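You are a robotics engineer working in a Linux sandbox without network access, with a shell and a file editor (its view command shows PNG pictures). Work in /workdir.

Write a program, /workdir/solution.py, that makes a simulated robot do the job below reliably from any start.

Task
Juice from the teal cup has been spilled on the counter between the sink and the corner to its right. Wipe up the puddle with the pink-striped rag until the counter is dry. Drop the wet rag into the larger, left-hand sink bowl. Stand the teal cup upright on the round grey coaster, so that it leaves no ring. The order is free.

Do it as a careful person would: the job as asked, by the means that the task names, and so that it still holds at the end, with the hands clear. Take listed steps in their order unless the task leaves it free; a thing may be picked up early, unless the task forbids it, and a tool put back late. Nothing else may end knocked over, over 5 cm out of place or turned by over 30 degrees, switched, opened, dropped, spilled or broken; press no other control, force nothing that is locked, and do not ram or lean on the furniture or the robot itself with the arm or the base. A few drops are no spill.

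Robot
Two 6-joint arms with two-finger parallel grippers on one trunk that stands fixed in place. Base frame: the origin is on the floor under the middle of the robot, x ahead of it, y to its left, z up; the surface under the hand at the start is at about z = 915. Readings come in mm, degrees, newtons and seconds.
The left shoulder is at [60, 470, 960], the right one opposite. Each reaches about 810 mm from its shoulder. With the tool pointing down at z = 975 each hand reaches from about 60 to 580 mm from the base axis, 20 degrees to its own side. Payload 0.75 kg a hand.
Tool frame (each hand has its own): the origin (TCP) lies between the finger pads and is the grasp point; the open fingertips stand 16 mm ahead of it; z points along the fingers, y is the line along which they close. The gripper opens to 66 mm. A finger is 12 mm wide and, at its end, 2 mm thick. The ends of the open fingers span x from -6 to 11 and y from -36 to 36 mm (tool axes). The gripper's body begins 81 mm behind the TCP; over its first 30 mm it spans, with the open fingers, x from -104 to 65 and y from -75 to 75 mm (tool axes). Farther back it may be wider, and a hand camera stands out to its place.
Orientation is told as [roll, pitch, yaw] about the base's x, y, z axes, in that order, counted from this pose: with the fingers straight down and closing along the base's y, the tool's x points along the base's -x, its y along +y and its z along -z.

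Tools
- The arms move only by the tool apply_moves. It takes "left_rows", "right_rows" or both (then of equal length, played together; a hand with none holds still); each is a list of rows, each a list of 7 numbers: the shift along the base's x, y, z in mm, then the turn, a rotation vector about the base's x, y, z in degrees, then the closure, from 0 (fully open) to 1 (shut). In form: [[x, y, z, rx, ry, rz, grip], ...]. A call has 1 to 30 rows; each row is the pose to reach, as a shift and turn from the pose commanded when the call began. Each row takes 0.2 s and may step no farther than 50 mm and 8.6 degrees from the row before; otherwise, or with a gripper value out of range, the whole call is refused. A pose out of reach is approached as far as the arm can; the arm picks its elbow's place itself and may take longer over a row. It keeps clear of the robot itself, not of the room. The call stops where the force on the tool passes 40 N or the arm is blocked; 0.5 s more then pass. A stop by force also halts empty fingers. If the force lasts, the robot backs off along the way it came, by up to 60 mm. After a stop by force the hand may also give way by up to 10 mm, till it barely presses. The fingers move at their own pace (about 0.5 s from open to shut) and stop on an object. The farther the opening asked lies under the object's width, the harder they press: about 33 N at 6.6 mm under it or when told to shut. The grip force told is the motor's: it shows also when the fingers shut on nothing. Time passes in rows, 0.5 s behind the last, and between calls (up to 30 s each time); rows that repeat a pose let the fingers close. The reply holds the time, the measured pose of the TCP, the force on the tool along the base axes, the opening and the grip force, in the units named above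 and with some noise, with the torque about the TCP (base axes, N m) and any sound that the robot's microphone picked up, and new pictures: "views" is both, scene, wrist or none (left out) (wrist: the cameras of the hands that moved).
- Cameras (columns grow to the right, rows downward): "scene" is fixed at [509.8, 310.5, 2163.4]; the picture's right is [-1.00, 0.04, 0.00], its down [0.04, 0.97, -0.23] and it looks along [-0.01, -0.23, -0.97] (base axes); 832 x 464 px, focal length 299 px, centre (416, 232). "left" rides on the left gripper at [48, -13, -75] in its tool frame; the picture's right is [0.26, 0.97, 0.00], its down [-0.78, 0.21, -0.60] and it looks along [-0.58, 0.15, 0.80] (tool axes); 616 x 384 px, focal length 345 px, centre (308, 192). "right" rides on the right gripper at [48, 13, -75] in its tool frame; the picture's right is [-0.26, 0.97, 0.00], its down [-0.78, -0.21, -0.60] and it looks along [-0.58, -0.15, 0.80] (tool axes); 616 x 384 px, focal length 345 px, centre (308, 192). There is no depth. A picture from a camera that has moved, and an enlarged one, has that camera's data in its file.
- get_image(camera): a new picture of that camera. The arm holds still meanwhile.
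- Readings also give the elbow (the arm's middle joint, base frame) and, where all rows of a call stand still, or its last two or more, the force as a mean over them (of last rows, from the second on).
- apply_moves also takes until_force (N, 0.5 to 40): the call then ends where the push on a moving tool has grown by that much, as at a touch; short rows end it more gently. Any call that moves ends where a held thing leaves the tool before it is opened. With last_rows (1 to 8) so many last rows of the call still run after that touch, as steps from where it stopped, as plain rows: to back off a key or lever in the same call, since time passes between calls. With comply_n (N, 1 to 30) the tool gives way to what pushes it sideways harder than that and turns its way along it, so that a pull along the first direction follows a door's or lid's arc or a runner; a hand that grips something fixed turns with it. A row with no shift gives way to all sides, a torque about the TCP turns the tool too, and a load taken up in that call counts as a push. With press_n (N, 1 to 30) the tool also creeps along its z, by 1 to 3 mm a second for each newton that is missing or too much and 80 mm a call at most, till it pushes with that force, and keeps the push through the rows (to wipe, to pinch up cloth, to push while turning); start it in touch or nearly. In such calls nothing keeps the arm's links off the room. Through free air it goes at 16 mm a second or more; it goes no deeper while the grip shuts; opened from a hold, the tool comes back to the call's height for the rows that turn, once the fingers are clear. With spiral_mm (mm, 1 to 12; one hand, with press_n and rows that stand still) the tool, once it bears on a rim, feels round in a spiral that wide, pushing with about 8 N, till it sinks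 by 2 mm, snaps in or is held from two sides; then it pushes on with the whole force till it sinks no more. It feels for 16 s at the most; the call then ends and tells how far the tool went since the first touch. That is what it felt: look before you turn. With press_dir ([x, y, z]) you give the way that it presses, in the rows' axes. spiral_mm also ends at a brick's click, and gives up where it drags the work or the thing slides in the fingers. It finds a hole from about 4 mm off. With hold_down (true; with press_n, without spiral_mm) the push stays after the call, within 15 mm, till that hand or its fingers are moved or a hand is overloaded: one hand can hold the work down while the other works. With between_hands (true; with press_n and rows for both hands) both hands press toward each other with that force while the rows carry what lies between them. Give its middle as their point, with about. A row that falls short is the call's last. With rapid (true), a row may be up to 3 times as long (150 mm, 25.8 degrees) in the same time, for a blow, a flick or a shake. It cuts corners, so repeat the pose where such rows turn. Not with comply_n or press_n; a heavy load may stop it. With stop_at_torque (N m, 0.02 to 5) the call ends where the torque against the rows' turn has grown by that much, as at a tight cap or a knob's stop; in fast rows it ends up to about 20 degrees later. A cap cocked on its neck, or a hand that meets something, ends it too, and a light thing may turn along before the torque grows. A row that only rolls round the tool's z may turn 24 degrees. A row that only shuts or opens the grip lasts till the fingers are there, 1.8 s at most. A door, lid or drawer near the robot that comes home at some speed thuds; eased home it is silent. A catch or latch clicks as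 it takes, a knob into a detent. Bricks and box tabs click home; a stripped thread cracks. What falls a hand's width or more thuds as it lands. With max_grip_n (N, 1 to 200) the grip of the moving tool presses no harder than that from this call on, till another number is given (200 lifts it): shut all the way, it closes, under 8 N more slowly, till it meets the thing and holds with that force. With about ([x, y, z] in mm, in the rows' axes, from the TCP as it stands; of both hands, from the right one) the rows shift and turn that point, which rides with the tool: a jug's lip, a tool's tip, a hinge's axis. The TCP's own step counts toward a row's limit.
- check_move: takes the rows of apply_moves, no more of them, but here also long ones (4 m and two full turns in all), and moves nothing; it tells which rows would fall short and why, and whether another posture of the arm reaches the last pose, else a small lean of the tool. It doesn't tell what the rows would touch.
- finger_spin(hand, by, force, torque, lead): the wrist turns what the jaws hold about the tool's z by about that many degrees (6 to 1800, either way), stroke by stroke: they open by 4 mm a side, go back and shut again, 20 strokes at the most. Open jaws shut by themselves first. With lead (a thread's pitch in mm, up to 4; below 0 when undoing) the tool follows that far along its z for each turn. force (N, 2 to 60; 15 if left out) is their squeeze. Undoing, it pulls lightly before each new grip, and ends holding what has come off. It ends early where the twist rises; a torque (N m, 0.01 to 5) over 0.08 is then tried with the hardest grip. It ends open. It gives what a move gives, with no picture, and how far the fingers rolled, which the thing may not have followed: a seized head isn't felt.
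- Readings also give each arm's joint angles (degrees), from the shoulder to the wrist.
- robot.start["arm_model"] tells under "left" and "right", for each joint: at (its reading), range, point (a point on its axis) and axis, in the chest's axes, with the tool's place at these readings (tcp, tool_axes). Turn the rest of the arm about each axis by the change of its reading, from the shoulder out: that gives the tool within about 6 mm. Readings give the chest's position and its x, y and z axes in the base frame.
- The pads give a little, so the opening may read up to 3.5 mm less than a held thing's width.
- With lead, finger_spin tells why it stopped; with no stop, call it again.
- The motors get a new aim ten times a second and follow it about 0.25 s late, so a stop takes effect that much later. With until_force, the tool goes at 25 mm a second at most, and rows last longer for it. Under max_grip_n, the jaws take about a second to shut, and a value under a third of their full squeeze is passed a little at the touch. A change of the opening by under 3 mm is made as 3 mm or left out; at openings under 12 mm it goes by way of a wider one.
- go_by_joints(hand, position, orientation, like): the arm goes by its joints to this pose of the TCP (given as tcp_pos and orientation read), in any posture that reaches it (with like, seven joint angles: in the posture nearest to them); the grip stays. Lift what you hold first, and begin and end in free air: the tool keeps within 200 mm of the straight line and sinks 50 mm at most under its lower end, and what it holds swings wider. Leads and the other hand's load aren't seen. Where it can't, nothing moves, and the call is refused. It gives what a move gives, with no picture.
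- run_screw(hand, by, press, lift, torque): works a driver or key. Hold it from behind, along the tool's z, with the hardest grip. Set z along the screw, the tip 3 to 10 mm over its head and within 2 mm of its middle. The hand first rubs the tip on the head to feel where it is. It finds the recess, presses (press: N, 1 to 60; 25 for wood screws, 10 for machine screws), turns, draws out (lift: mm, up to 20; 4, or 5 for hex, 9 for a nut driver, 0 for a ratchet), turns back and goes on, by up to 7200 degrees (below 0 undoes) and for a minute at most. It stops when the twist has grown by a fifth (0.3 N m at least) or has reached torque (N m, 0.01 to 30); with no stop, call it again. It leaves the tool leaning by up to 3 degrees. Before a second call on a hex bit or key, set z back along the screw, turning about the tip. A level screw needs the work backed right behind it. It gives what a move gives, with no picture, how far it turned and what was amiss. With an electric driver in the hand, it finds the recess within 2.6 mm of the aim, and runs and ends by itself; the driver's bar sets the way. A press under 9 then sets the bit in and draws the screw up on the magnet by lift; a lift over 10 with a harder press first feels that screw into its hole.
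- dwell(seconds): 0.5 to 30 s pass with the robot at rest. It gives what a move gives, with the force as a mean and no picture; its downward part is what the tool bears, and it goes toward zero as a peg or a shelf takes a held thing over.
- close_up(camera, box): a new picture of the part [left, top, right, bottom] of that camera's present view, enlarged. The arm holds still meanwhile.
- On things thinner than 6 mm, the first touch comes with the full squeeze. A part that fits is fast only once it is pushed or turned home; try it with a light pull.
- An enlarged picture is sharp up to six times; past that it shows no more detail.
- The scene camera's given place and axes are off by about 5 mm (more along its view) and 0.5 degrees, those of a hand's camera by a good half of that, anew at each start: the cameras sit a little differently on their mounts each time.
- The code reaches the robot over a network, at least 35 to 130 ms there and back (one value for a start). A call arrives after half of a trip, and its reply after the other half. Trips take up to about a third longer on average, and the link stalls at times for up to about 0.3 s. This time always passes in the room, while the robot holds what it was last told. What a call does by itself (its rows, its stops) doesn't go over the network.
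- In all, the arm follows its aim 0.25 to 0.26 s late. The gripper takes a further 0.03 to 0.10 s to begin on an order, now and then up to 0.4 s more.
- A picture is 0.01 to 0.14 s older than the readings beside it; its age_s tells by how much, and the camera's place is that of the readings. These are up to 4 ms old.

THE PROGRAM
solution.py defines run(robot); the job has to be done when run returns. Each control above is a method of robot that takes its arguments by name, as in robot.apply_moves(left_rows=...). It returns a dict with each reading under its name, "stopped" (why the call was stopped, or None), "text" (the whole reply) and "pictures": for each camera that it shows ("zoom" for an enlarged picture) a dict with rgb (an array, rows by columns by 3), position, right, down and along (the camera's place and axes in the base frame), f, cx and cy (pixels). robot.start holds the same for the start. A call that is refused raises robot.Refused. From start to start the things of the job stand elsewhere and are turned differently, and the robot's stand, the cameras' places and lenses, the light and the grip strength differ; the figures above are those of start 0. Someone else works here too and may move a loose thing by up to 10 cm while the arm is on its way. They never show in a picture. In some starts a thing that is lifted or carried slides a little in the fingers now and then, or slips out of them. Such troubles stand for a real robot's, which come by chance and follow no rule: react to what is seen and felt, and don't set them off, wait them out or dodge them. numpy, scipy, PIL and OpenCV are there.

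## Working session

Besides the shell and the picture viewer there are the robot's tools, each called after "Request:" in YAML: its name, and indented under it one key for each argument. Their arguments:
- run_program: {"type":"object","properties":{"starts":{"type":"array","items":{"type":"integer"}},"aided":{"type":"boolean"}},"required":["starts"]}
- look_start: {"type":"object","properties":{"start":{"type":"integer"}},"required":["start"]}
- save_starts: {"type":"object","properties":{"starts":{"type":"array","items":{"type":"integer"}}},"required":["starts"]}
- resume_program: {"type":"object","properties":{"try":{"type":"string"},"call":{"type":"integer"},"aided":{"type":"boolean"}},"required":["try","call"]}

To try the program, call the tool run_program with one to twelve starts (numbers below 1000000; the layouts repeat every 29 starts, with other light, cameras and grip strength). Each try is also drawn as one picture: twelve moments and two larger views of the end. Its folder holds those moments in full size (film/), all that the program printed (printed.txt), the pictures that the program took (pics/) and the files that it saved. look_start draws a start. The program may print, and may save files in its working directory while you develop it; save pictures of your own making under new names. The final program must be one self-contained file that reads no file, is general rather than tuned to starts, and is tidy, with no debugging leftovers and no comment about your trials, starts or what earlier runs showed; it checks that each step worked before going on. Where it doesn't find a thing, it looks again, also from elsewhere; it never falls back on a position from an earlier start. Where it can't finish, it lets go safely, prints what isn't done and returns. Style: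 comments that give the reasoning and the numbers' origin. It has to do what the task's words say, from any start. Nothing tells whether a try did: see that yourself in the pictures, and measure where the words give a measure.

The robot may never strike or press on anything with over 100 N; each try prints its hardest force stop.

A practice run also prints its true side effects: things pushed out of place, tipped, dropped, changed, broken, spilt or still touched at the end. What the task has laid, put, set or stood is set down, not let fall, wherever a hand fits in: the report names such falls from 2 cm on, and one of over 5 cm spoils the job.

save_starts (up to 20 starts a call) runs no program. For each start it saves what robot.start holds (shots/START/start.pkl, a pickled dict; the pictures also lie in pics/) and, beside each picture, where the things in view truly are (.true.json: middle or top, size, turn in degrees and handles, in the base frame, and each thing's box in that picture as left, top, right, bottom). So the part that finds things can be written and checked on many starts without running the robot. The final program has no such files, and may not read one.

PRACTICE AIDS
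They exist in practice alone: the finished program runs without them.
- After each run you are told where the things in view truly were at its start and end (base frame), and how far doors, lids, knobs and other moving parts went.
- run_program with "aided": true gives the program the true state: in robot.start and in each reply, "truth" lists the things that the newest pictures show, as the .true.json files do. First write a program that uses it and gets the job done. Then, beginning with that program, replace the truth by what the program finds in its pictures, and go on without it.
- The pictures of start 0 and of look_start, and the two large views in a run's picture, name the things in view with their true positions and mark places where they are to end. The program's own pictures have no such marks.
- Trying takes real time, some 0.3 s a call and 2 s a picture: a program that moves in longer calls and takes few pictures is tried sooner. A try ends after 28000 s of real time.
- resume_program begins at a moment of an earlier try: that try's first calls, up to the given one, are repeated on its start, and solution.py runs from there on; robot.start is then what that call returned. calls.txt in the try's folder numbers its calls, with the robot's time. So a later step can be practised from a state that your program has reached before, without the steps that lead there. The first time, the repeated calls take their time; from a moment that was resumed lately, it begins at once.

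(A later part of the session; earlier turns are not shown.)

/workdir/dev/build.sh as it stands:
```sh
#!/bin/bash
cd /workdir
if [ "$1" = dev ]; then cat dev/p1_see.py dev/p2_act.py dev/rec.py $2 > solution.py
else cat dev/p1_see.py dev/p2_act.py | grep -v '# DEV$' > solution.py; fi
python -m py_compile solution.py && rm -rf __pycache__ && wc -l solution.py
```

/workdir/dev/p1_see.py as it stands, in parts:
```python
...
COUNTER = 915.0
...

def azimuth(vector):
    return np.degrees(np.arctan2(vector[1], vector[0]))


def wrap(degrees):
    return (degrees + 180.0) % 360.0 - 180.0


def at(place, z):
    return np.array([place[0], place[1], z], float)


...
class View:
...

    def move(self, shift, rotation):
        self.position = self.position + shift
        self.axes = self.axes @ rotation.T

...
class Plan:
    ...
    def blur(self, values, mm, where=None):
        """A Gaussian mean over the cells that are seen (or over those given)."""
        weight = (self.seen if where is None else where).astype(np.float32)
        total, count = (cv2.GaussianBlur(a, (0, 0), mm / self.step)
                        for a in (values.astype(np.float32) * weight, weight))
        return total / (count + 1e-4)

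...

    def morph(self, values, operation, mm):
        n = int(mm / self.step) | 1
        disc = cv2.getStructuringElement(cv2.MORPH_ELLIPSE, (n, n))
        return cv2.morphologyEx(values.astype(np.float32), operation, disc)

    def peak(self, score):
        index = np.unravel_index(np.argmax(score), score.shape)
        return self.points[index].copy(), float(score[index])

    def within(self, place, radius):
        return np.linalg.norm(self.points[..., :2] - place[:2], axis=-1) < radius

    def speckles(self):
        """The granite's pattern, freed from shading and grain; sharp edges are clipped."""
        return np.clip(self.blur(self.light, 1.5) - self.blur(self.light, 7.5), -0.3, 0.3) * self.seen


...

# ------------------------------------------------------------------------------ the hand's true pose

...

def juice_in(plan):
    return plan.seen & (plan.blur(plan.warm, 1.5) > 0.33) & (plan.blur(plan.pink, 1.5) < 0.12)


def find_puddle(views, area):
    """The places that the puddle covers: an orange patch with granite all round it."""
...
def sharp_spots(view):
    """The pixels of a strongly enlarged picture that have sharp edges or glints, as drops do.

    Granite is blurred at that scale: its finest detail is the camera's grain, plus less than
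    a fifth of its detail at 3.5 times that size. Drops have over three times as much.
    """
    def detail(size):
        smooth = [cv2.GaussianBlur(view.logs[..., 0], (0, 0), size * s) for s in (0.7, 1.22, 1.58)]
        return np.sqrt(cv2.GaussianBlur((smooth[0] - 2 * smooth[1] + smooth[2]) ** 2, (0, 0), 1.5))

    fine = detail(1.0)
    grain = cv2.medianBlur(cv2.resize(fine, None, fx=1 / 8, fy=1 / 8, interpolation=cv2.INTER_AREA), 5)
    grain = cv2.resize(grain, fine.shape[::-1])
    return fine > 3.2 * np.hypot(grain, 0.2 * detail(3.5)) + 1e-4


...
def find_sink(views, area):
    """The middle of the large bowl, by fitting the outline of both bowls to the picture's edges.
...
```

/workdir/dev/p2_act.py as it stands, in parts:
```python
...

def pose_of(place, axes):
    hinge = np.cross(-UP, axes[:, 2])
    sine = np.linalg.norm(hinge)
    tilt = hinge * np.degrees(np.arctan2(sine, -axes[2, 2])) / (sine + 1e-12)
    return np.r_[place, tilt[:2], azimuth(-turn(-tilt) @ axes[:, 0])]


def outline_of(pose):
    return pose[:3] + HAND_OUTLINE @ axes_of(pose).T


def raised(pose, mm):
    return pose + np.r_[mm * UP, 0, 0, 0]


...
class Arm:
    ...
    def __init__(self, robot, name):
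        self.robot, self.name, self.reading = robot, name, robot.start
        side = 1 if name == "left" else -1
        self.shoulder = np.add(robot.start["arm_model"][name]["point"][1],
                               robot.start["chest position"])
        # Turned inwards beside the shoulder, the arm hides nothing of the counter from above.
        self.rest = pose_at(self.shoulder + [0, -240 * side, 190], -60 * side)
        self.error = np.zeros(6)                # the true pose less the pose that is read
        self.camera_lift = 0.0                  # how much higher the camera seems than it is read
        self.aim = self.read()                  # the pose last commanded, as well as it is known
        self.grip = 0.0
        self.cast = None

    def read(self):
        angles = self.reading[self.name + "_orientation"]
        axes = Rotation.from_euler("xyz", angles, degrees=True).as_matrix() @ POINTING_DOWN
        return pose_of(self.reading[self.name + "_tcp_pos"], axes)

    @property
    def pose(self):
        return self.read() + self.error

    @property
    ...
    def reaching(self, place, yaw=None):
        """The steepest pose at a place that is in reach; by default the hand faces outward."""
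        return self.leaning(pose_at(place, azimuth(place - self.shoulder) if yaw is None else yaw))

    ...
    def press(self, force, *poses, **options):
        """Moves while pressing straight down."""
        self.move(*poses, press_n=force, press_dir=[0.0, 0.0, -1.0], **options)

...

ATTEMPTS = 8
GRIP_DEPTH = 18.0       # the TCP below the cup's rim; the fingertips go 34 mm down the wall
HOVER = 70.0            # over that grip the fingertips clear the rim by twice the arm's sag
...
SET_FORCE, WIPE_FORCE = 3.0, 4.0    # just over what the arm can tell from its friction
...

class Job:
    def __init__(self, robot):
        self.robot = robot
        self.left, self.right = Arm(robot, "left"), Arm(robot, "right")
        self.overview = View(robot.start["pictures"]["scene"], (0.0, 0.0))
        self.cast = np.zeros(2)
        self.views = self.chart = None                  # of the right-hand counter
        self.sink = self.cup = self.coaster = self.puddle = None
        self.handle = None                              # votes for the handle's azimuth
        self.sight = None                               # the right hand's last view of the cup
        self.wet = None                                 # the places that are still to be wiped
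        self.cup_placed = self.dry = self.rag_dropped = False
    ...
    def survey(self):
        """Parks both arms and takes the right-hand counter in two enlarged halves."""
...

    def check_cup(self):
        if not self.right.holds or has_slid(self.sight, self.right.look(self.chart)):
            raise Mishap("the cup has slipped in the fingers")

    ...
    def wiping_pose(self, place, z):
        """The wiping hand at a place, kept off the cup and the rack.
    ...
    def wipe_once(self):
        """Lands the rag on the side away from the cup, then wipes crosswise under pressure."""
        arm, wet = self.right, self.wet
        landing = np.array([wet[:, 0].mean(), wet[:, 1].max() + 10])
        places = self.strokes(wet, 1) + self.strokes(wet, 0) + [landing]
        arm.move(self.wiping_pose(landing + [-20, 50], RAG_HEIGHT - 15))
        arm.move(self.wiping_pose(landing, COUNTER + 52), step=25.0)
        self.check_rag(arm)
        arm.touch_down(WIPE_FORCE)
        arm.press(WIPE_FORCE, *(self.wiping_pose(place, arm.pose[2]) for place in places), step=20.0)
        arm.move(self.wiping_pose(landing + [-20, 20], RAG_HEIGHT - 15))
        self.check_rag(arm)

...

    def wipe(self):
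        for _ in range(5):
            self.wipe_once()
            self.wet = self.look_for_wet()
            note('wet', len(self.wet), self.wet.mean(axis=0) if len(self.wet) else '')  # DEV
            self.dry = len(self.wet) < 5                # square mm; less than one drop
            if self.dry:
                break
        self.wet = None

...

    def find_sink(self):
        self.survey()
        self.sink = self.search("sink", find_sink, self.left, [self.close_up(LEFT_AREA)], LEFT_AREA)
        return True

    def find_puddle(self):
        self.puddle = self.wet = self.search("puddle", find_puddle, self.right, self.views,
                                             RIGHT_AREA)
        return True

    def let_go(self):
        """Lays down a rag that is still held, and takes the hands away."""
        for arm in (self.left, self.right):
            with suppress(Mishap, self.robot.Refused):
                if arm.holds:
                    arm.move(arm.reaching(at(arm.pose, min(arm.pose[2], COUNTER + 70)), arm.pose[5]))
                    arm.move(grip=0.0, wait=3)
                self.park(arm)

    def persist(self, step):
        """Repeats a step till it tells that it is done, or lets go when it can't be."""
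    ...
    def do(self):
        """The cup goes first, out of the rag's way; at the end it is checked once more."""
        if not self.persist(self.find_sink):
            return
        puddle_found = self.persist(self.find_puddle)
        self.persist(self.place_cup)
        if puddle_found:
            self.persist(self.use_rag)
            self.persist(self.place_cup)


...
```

```bash
cd /workdir && ls runs | tail -15 && cat dev/wetpic.py && python dev/wetpic.py $(ls runs | grep '^022')
```

```text
017_start184
017_start186
017_start188
017_start190
017_start193
022_start183
022_start307
022_start323
022_start328
022_start339
022_start341
022_start347
022_start358
022_start361
022_start371
# wetpic.py run: plan views of the puddle's site: first survey, then each check
import sys,re; sys.path.insert(0,'/workdir/dev')
from t_see import *
from mont import *
ims=[]
for run in sys.argv[1:]:
    d='/workdir/runs/'+run; L=pickle.load(open(d+'/log.pkl','rb')); T=open(d+'/notes.txt').read()
    m=re.search(r'found puddle \[\s*([-\d.]+)\s+([-\d.]+)',T); P=np.array([float(m.group(1)),float(m.group(2))])
    first=[i for i in range(len(L)) if L[i][0]=='close_up'][:2]
    for idx in [first]+[[int(i)] for i in re.findall(r'(?m)^(\d+) [\d.]+ wet',T)]:
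        V=[View(L[i][2]['pictures']['zoom'],(0,0)) for i in idx]; p=Plan(V,around(P,95),915,0.6)
        l,r,y=p.light,p.red,p.yellow; g=l-(r-y)/3; rgb=np.clip(np.exp(np.dstack([g+r,g,g-y]))-6,0,255)*p.seen[...,None]
        ims.append(lab(np.ascontiguousarray(rgb[::-1,::-1].astype(np.uint8)),f'{run[9:]}:{idx[-1]}'))
Image.fromarray(grid(ims,6)).save('/workdir/dev/a.png')
```

View /workdir/dev/a.png

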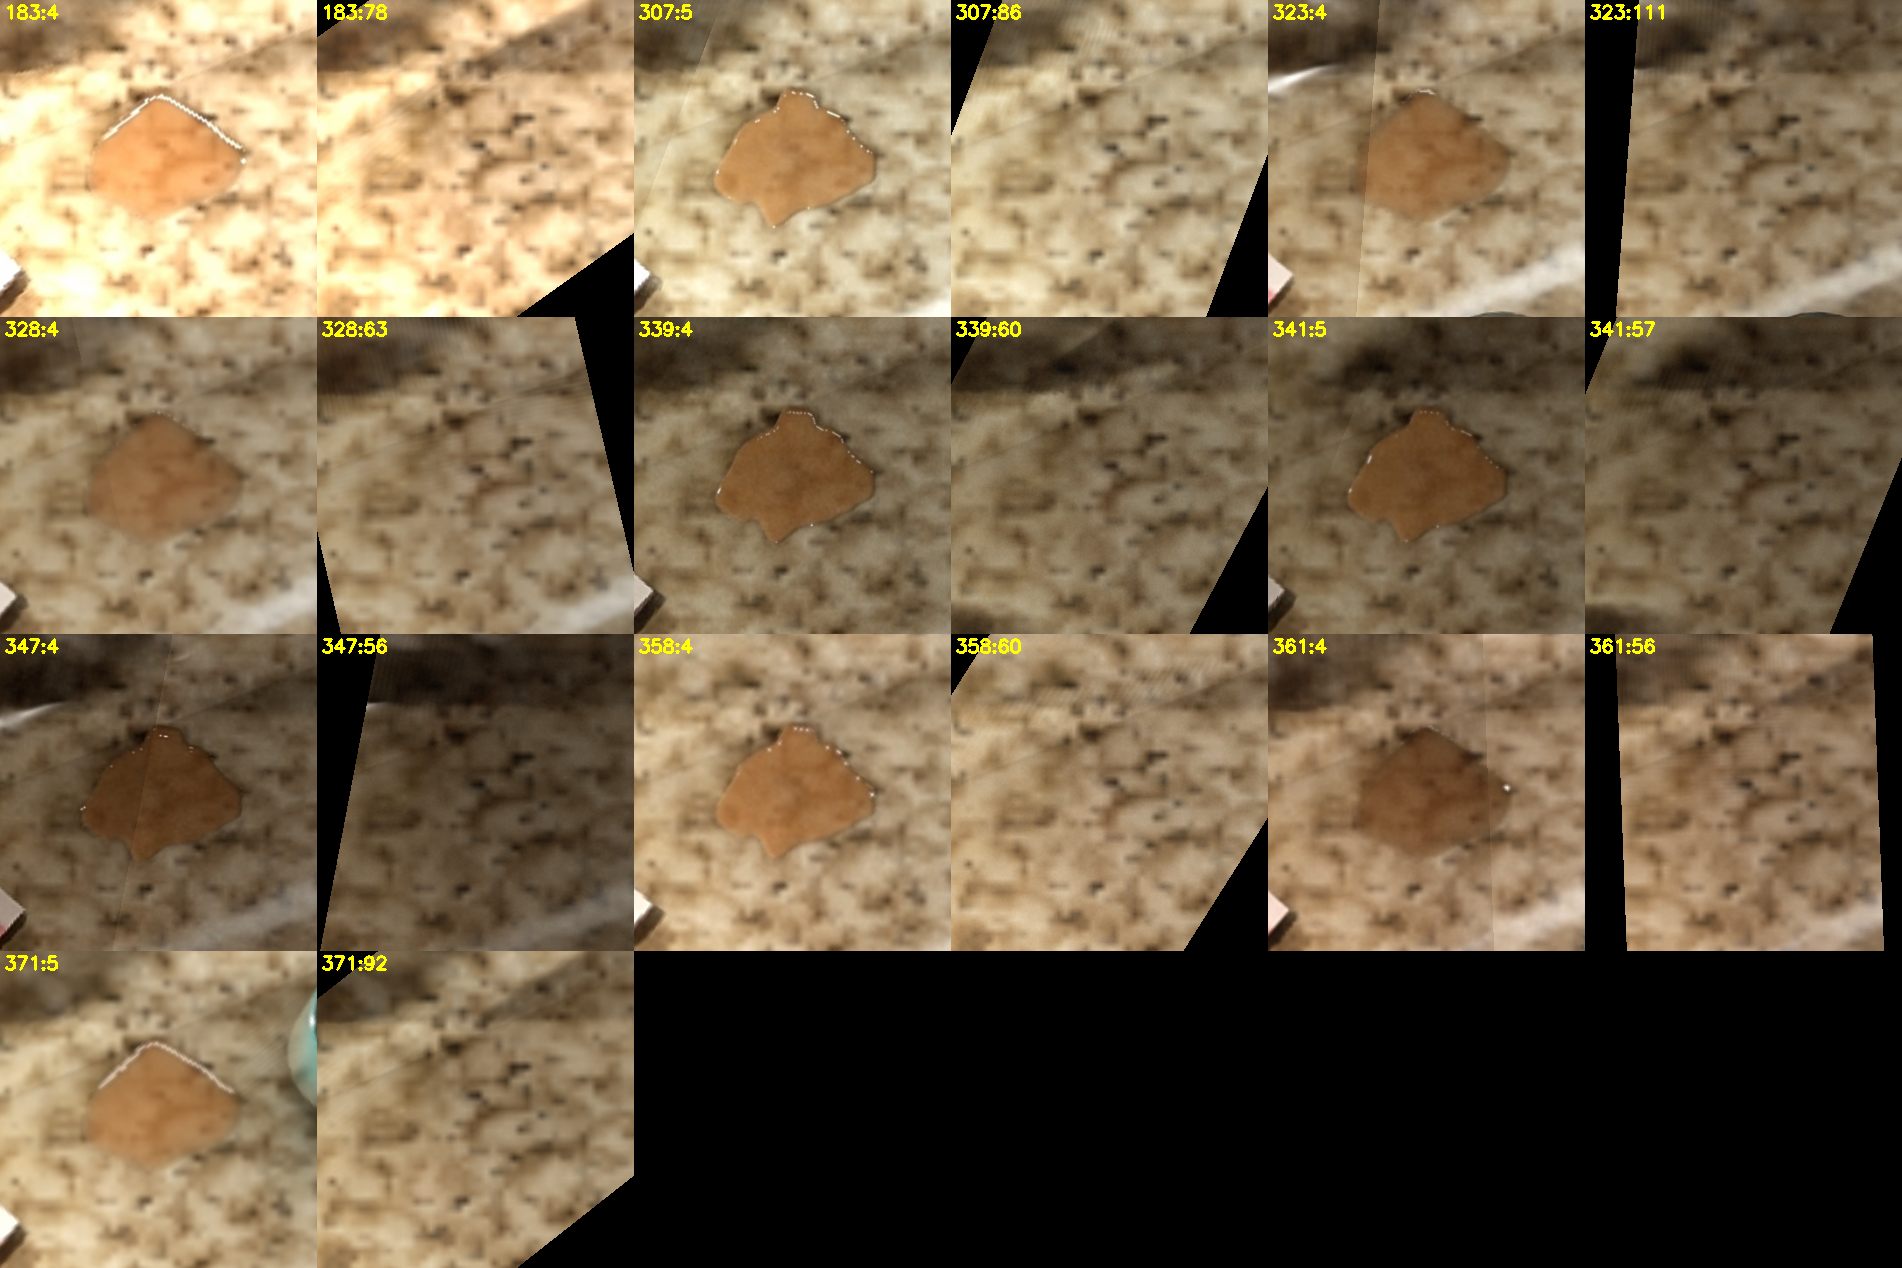

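```bash
cd /workdir && for s in 183 371; do echo == $s; grep -v ' goal ' runs/022_start$s/notes.txt | cut -c1-130 | head -60; done
```

```text
== 183
5 5.4    peak find_sink 4.00 [524. 612.] 0.53
5 5.4 found sink [524. 612. 915.] 1
5 5.4    peak find_puddle 1.50 [ 444.  -264.5] 0.87
5 5.4 found puddle [ 447.9 -260.8  915. ] 2124
7 5.4    peak find_cup 1.50 [ 460.5 -564.5] 0.53
7 5.4    peak find_cup 0.50 [ 461. -565.] 0.54
7 5.4 found upright cup [ 461. -565.  915.] 1
8 5.4    peak find_cup 1.50 [ 459.5 -563.5] 0.66
8 5.4    peak find_cup 0.50 [ 459.5 -563. ] 0.67
8 5.4    peak find_coaster 1.50 [ 480.  -587.5] 0.04
8 5.4    peak find_coaster 0.50 [ 480. -587.] 0.18
8 5.4    peak find_cup 1.50 [ 461. -565.] 0.62
8 5.4    peak find_cup 0.50 [ 461.  -564.5] 0.63
8 5.4    peak find_coaster 1.50 [724.5 143.5] 0.74
8 5.4    peak find_coaster 0.50 [727.  130.5] 0.40
10 10.4 right look 351 error [-13.6  -1.3   0.   -1.7   1.5  -1.3]
10 10.4    peak find_coaster 1.50 [ 370.5 -405.5] 0.74
10 10.4    peak find_coaster 0.50 [ 370.  -405.5] 0.75
12 12.6 right look 358 error [-11.7  -3.2   0.9  -2.    0.7  -1.5]
12 12.6    peak find_coaster 1.50 [ 372. -404.] 1.38
12 12.6    peak find_coaster 0.50 [ 371.5 -404.5] 1.40
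14 14.8 right look 436 error [-9.7 -2.8  0.6 -1.6 -0.4 -1.5]
14 14.8    peak find_coaster 1.50 [ 370.5 -404. ] 1.45
14 14.8    peak find_coaster 0.50 [ 370.  -404.5] 1.47
15 17.8 found coaster [ 370.  -404.5  921. ] 1
15 17.8 cup [ 461.  -564.5  915. ] coaster [ 370.  -404.5  921. ] off 184.07 handle -80.00
17 21.2 right look 169 error [-13.2  -1.3   0.9  -2.1   1.   -0.9]
17 21.2    peak find_cup 1.50 [ 461. -566.] 0.66
17 21.2    peak find_cup 0.50 [ 461. -565.] 0.66
17 21.2 hand sees cup [ 461. -565.  915.]
19 22.6 right look 68 error [-13.2  -0.3   0.4  -2.3   0.9  -0.9]
19 22.6    peak find_cup 1.50 [ 459.5 -565. ] 0.70
19 22.6    peak find_cup 0.50 [ 460. -564.] 0.73
19 22.6 hand sees cup [ 460. -564.  915.]
21 23.9 right look 54 error [-12.3   0.3  -0.2  -2.5   0.7  -0.8]
21 23.9    peak find_cup 1.50 [ 460. -564.] 0.78
21 23.9    peak find_cup 0.50 [ 460. -564.] 0.79
21 23.9 hand sees cup [ 460. -564.  915.]
21 23.9 grasp (0, 0)
23 25.5 right look 34 error [-12.8   0.9   1.2  -2.6   1.   -0.7]
23 25.5    peak find_cup 1.50 [ 459. -562.] 0.69
23 25.5    peak find_cup 0.50 [ 459.5 -562.5] 0.74
23 25.5 hand sees cup [ 459.5 -562.5  915. ]
25 27.3 right look 5 error [-13.8  -0.2   1.2  -2.6   1.   -0.7]
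25 27.3    peak find_cup 1.50 [ 461.5 -563.5] 0.44
25 27.3    peak find_cup 0.50 [ 461.5 -563.5] 0.45
25 27.3 hand sees cup [ 461.5 -563.5  915. ]
31 32.8 right look 18 error [-11.2  -0.3   1.2  -2.6   1.   -0.7]
33 34.7 right look 22 error [-8.9 -0.7  1.2 -2.6  1.  -0.7]
37 46.5 miss [-0.2  0.8]
42 52.8    peak find_cup 1.50 [ 370.5 -404. ] 0.55
42 52.8    peak find_cup 0.50 [ 370.5 -404. ] 0.56
42 52.8 found upright cup [ 370.5 -404.   915. ] 1
43 52.8    peak find_cup 1.50 [ 369.  -402.5] 0.65
43 52.8    peak find_cup 0.50 [ 369.  -403.5] 0.65
43 52.8    peak find_coaster 1.50 [ 371.5 -405.5] 0.98
43 52.8    peak find_coaster 0.50 [ 372.  -404.5] 1.04
43 52.8 cup [ 369.  -403.5  921. ] coaster [ 372.  -404.5  921. ] off 3.16 handle -75.00
48 57.4 left look None error [0. 0. 0. 0. 0. 0.]
50 60.3 left look None error [0. 0. 0. 0. 0. 0.]
== 371
6 7.9    peak find_sink 4.00 [536. 624.] 0.76
6 7.9 found sink [536. 624. 915.] 1
6 7.9    peak find_puddle 1.50 [ 466.5 -263. ] 0.86
6 7.9 found puddle [ 466.2 -264.1  915. ] 1682
8 7.9    peak find_cup 1.50 [ 496.5 -377. ] 0.50
8 7.9    peak find_cup 0.50 [ 497. -378.] 0.52
8 7.9 found upright cup [ 497. -378.  915.] 1
9 7.9    peak find_cup 1.50 [ 495.5 -376.5] 0.61
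9 7.9    peak find_cup 0.50 [ 496. -378.] 0.61
9 7.9    peak find_coaster 1.50 [ 515.  -393.5] 0.22
9 7.9    peak find_coaster 0.50 [ 515.5 -393.5] 0.28
9 7.9    peak find_cup 1.50 [ 497. -378.] 0.57
9 7.9    peak find_cup 0.50 [ 498.5 -378.5] 0.56
9 7.9    peak find_coaster 1.50 [ 355.5 -575. ] 1.60
9 7.9    peak find_coaster 0.50 [ 355.5 -574.5] 1.62
9 7.9 found coaster [ 355.5 -574.5  921. ] 1
9 7.9 cup [ 498.5 -378.5  915. ] coaster [ 355.5 -574.5  921. ] off 242.62 handle 175.00
11 12.5 right look 98 error [ 5.6 -2.  -2.9  0.7  0.9  2.3]
11 12.5    peak find_cup 1.50 [ 497.  -378.5] 0.60
11 12.5    peak find_cup 0.50 [ 497. -378.] 0.59
11 12.5 hand sees cup [ 497. -378.  915.]
13 14.4 right look 16 error [11.2 -2.4 -5.   0.1  1.9  1. ]
13 14.4    peak find_cup 1.50 [ 500. -378.] 0.54
13 14.4    peak find_cup 0.50 [ 501.  -378.5] 0.53
13 14.4 hand sees cup [ 501.  -378.5  915. ]
15 15.6 right look 59 error [12.8 -3.  -5.   0.1  1.9  1. ]
15 15.6    peak find_cup 1.50 [ 499.5 -377. ] 0.60
15 15.6    peak find_cup 0.50 [ 499.5 -376.5] 0.60
15 15.6 hand sees cup [ 499.5 -376.5  915. ]
15 15.6 grasp (0, 30)
18 18.2 right look 20 error [12.5 -4.7 -5.   0.1  1.9  1. ]
18 18.2    peak find_cup 1.50 [ 473. -340.] 0.15
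18 18.2    peak find_cup 0.50 [ 446. -303.] 0.18
18 18.2 hand sees cup None
20 20.0 right look 24 error [11.2 -4.7 -5.   0.1  1.9  1. ]
20 20.0    peak find_cup 1.50 [ 473. -337.] 0.19
20 20.0    peak find_cup 0.50 [ 473.5 -338.5] 0.20
20 20.0 hand sees cup None
25 25.5 right look 33 error [16.1  1.9 -5.   0.1  1.9  1. ]
27 27.6 right look None error [16.1  1.9 -5.   0.1  1.9  1. ]
32 40.1 miss [ 3.8 -1. ]
34 40.9 right look None error [16.1  1.9 -5.   0.1  1.9  1. ]
37 49.0 miss [ 1.9 -0.8]
42 56.6    peak find_cup 1.50 [ 355.5 -569. ] 0.45
42 56.6    peak find_cup 0.50 [ 355.  -568.5] 0.47
42 56.6 found upright cup [ 355.  -568.5  915. ] 1
43 56.6    peak find_cup 1.50 [ 355. -567.] 0.52
43 56.6    peak find_cup 0.50 [ 356.  -567.5] 0.52
43 56.6    peak find_coaster 1.50 [ 357. -574.] 0.87
43 56.6    peak find_coaster 0.50 [ 356.5 -574. ] 0.93
43 56.6 cup [ 356.  -567.5  921. ] coaster [ 356.5 -574.   921. ] off 6.52 handle -160.00
45 60.1 right look 298 error [10.5  0.6 -3.3  1.4  0.3  2.2]
45 60.1    peak find_cup 1.50 [ 354.5 -567.5] 0.57
45 60.1    peak find_cup 0.50 [ 355.  -567.5] 0.55
45 60.1 hand sees cup [ 355.  -567.5  921. ]
47 61.6 right look 146 error [ 9.6 -1.  -2.5  1.3  0.7  1.7]
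47 61.6    peak find_cup 1.50 [ 355.  -567.5] 0.65
47 61.6    peak find_cup 0.50 [ 354.5 -567. ] 0.66
47 61.6 hand sees cup [ 354.5 -567.   921. ]
49 63.0 right look 121 error [10.2 -0.6 -2.8  1.1  0.7  1.4]
```

```bash
cd /workdir && awk 'length>100 && !/# DEV$/ {print FILENAME": "FNR": "length}' dev/p1_see.py dev/p2_act.py; python -m pyflakes --version; python -m flake8 --version; python -m pycodestyle --version; cat dev/rec.py
```

```text
dev/p1_see.py: 195: 102
dev/p1_see.py: 207: 101
dev/p1_see.py: 379: 103
dev/p2_act.py: 573: 101
dev/p2_act.py: 697: 101


import pickle, time
np.set_printoptions(precision=1, suppress=True, linewidth=250)
_LOG=[]; _NOTES=open('notes.txt','w'); _T=[0.0]
def note(*a):
    print(len(_LOG),'%.1f'%_T[0],*[('%.2f'%x if isinstance(x,float) else x) for x in a],file=_NOTES,flush=True)
_peak=Plan.peak
def _pk(s,sc):
    import sys
    p,v=_peak(s,sc); note('   peak',sys._getframe(1).f_code.co_name,s.step,p[:2],v); return p,v
Plan.peak=_pk
class _Rec:
    def __init__(s,r): s._r=r; s.start=r.start; s.Refused=r.Refused
    def __getattr__(s,n):
        f=getattr(s._r,n)
        def g(**k):
            o=f(**k); _LOG.append((n,k,o)); _T[0]=o.get('t',_T[0])
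            tr=o.get('truth') if n!='apply_moves' else None
            for t in (tr['things'] if isinstance(tr,dict) else tr or []):
                if t['name']=='teal coffee cup': note('      TRUE cup',(np.array(t['centre'])-18*heading(t['yaw']))[:2],'foot',t.get('foot_top_z'),'yaw',t['yaw'],'tilt',t.get('tilt'))
            return o
        return g
_run=run
def run(robot):
    try: _run(_Rec(robot))
    finally: pickle.dump([('start',{},robot.start)]+_LOG,open('log.pkl','wb'))
python3.13: No module named pyflakes
python3.13: No module named flake8
python3.13: No module named pycodestyle
```

```bash
cd /workdir && cp dev/p1_see.py dev/p1_see_v2.py && cp dev/p2_act.py dev/p2_act_v2.py && python - <<'EOF'
def edit(path, pairs):
    s = open(path).read()
    for a, b in pairs:
        assert s.count(a) == 1, (s.count(a), a)
        s = s.replace(a, b)
    open(path, 'w').write(s)

edit('dev/p1_see.py', [
('''def azimuth(vector):
    return''', '''def azimuth(vector):
    """The direction of a vector as seen from above, in degrees from the x axis."""
    return'''),
('''def wrap(degrees):
    return''', '''def wrap(degrees):
    """The same angle between -180 and 180."""
    return'''),
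('''def at(place, z):
    return''', '''def at(place, z):
    """The place, put on the level z."""
    return'''),
('''    def move(self, shift, rotation):
        self''', '''    def move(self, shift, rotation):
        """Corrects the camera's pose."""
        self'''),
('''    def morph(self, values, operation, mm):
        n =''', '''    def morph(self, values, operation, mm):
        """A morphological operation with a disc so wide."""
        n ='''),
('''    def peak(self, score):
        index''', '''    def peak(self, score):
        """The place with the best score, and that score."""
        index'''),
('''    def within(self, place, radius):
        return''', '''    def within(self, place, radius):
        """Which cells lie so near a place."""
        return'''),
('''        return np.clip(self.blur(self.light, 1.5) - self.blur(self.light, 7.5), -0.3, 0.3) * self.seen
''', '''        pattern = self.blur(self.light, 1.5) - self.blur(self.light, 7.5)
        return np.clip(pattern, -0.3, 0.3) * self.seen
'''),
('''# ------------------------------------------------------------------------------ the hand's true pose''',
 '''# ------------------------------------------------------------------------------ the true pose'''),
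('''def juice_in(plan):
    return''', '''def juice_in(plan):
    """The cells that are as warm as juice, and not as pink as the rag's stripes."""
    return'''),
('''    grain = cv2.medianBlur(cv2.resize(fine, None, fx=1 / 8, fy=1 / 8, interpolation=cv2.INTER_AREA), 5)
    grain = cv2.resize(grain, fine.shape[::-1])
''', '''    coarse = cv2.resize(fine, None, fx=1 / 8, fy=1 / 8, interpolation=cv2.INTER_AREA)
    grain = cv2.resize(cv2.medianBlur(coarse, 5), fine.shape[::-1])     # its median over 40 pixels
'''),
])

edit('dev/p2_act.py', [
('''def pose_of(place, axes):
    hinge''', '''def pose_of(place, axes):
    """The pose of a tool with these axes."""
    hinge'''),
('''def outline_of(pose):
    return''', '''def outline_of(pose):
    """The outermost points of the hand at a pose."""
    return'''),
('''def raised(pose, mm):
    return''', '''def raised(pose, mm):
    """The pose moved straight up."""
    return'''),
('''    def read(self):
        angles''', '''    def read(self):
        """The pose as the motors tell it."""
        angles'''),
('''    def pose(self):
        return''', '''    def pose(self):
        """The true pose, as well as it is known."""
        return'''),
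('''        self.cast = None

    def read''', '''        self.cast = None                        # the granite's colour in this hand's camera

    def read'''),
('''    def check_cup(self):
        if''', '''    def check_cup(self):
        """The held cup has to look the same from the hand as when it was gripped."""
        if'''),
('''        arm.press(WIPE_FORCE, *(self.wiping_pose(place, arm.pose[2]) for place in places), step=20.0)
''', '''        zigzag = [self.wiping_pose(place, arm.pose[2]) for place in places]
        arm.press(WIPE_FORCE, *zigzag, step=20.0)
'''),
('''    def wipe(self):
        for''', '''    def wipe(self):
        """Wipes and looks by turns, till nothing wet is left to see."""
        for'''),
('''                    arm.move(arm.reaching(at(arm.pose, min(arm.pose[2], COUNTER + 70)), arm.pose[5]))
''', '''                    low = at(arm.pose, min(arm.pose[2], COUNTER + 70))  # most of the rag lies
                    arm.move(arm.reaching(low, arm.pose[5]))
'''),
('''    def find_sink(self):
        self.survey()''', '''    def locate_sink(self):
        """Finds the sink, from which the tap, the rack and the free counter are told."""
        self.survey()'''),
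('''    def find_puddle(self):
        self.puddle''', '''    def locate_puddle(self):
        """Finds the puddle before anything is carried over it."""
        self.puddle'''),
('self.persist(self.find_sink)', 'self.persist(self.locate_sink)'),
('self.persist(self.find_puddle)', 'self.persist(self.locate_puddle)'),
('''class Job:
    def __init__''', '''class Job:
    """What is known of the kitchen, and the steps of the work."""

    def __init__'''),
('''def run(robot):
    job''', '''def run(robot):
    """Does the job, and prints what was not seen to be done."""
    job'''),
('''ATTEMPTS = 8
''', '''ATTEMPTS = 8            # for each step; slips and things being moved may come several in a row
'''),
])
EOF
dev/build.sh && awk 'length>100 {print FNR": "length}' solution.py; grep -n -i 'note(\|DEV\|trial\|start [0-9]\|earlier\|debug\|open(' solution.py; python - <<'EOF'
import ast,re
src=open('/workdir/solution.py').read(); t=ast.parse(src)
names=set()
for n in ast.walk(t):
    if isinstance(n,(ast.FunctionDef,ast.ClassDef)): names.add(n.name)
    if isinstance(n,ast.Name) and isinstance(n.ctx,ast.Store): names.add(n.id)
    if isinstance(n,ast.Attribute) and isinstance(n.ctx,ast.Store): names.add(n.attr)
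    if isinstance(n,ast.alias): names.add(n.asname or n.name)
    if isinstance(n,ast.arg): names.add(n.arg)
loads=set(n.id for n in ast.walk(t) if isinstance(n,ast.Name) and isinstance(n.ctx,ast.Load))|set(n.attr for n in ast.walk(t) if isinstance(n,ast.Attribute) and isinstance(n.ctx,ast.Load))
print('never read:',sorted(names-loads))
# per-function unused locals
for f in ast.walk(t):
    if isinstance(f,ast.FunctionDef):
        st={n.id for n in ast.walk(f) if isinstance(n,ast.Name) and isinstance(n.ctx,ast.Store)}|{a.arg for a in f.args.args}
        ld={n.id for n in ast.walk(f) if isinstance(n,ast.Name) and isinstance(n.ctx,ast.Load)}
        if st-ld-{'_'}: print(f.name,st-ld-{'_'})
EOF
```

```text
1183 solution.py
never read: ['_', '__init__', 'run']
```

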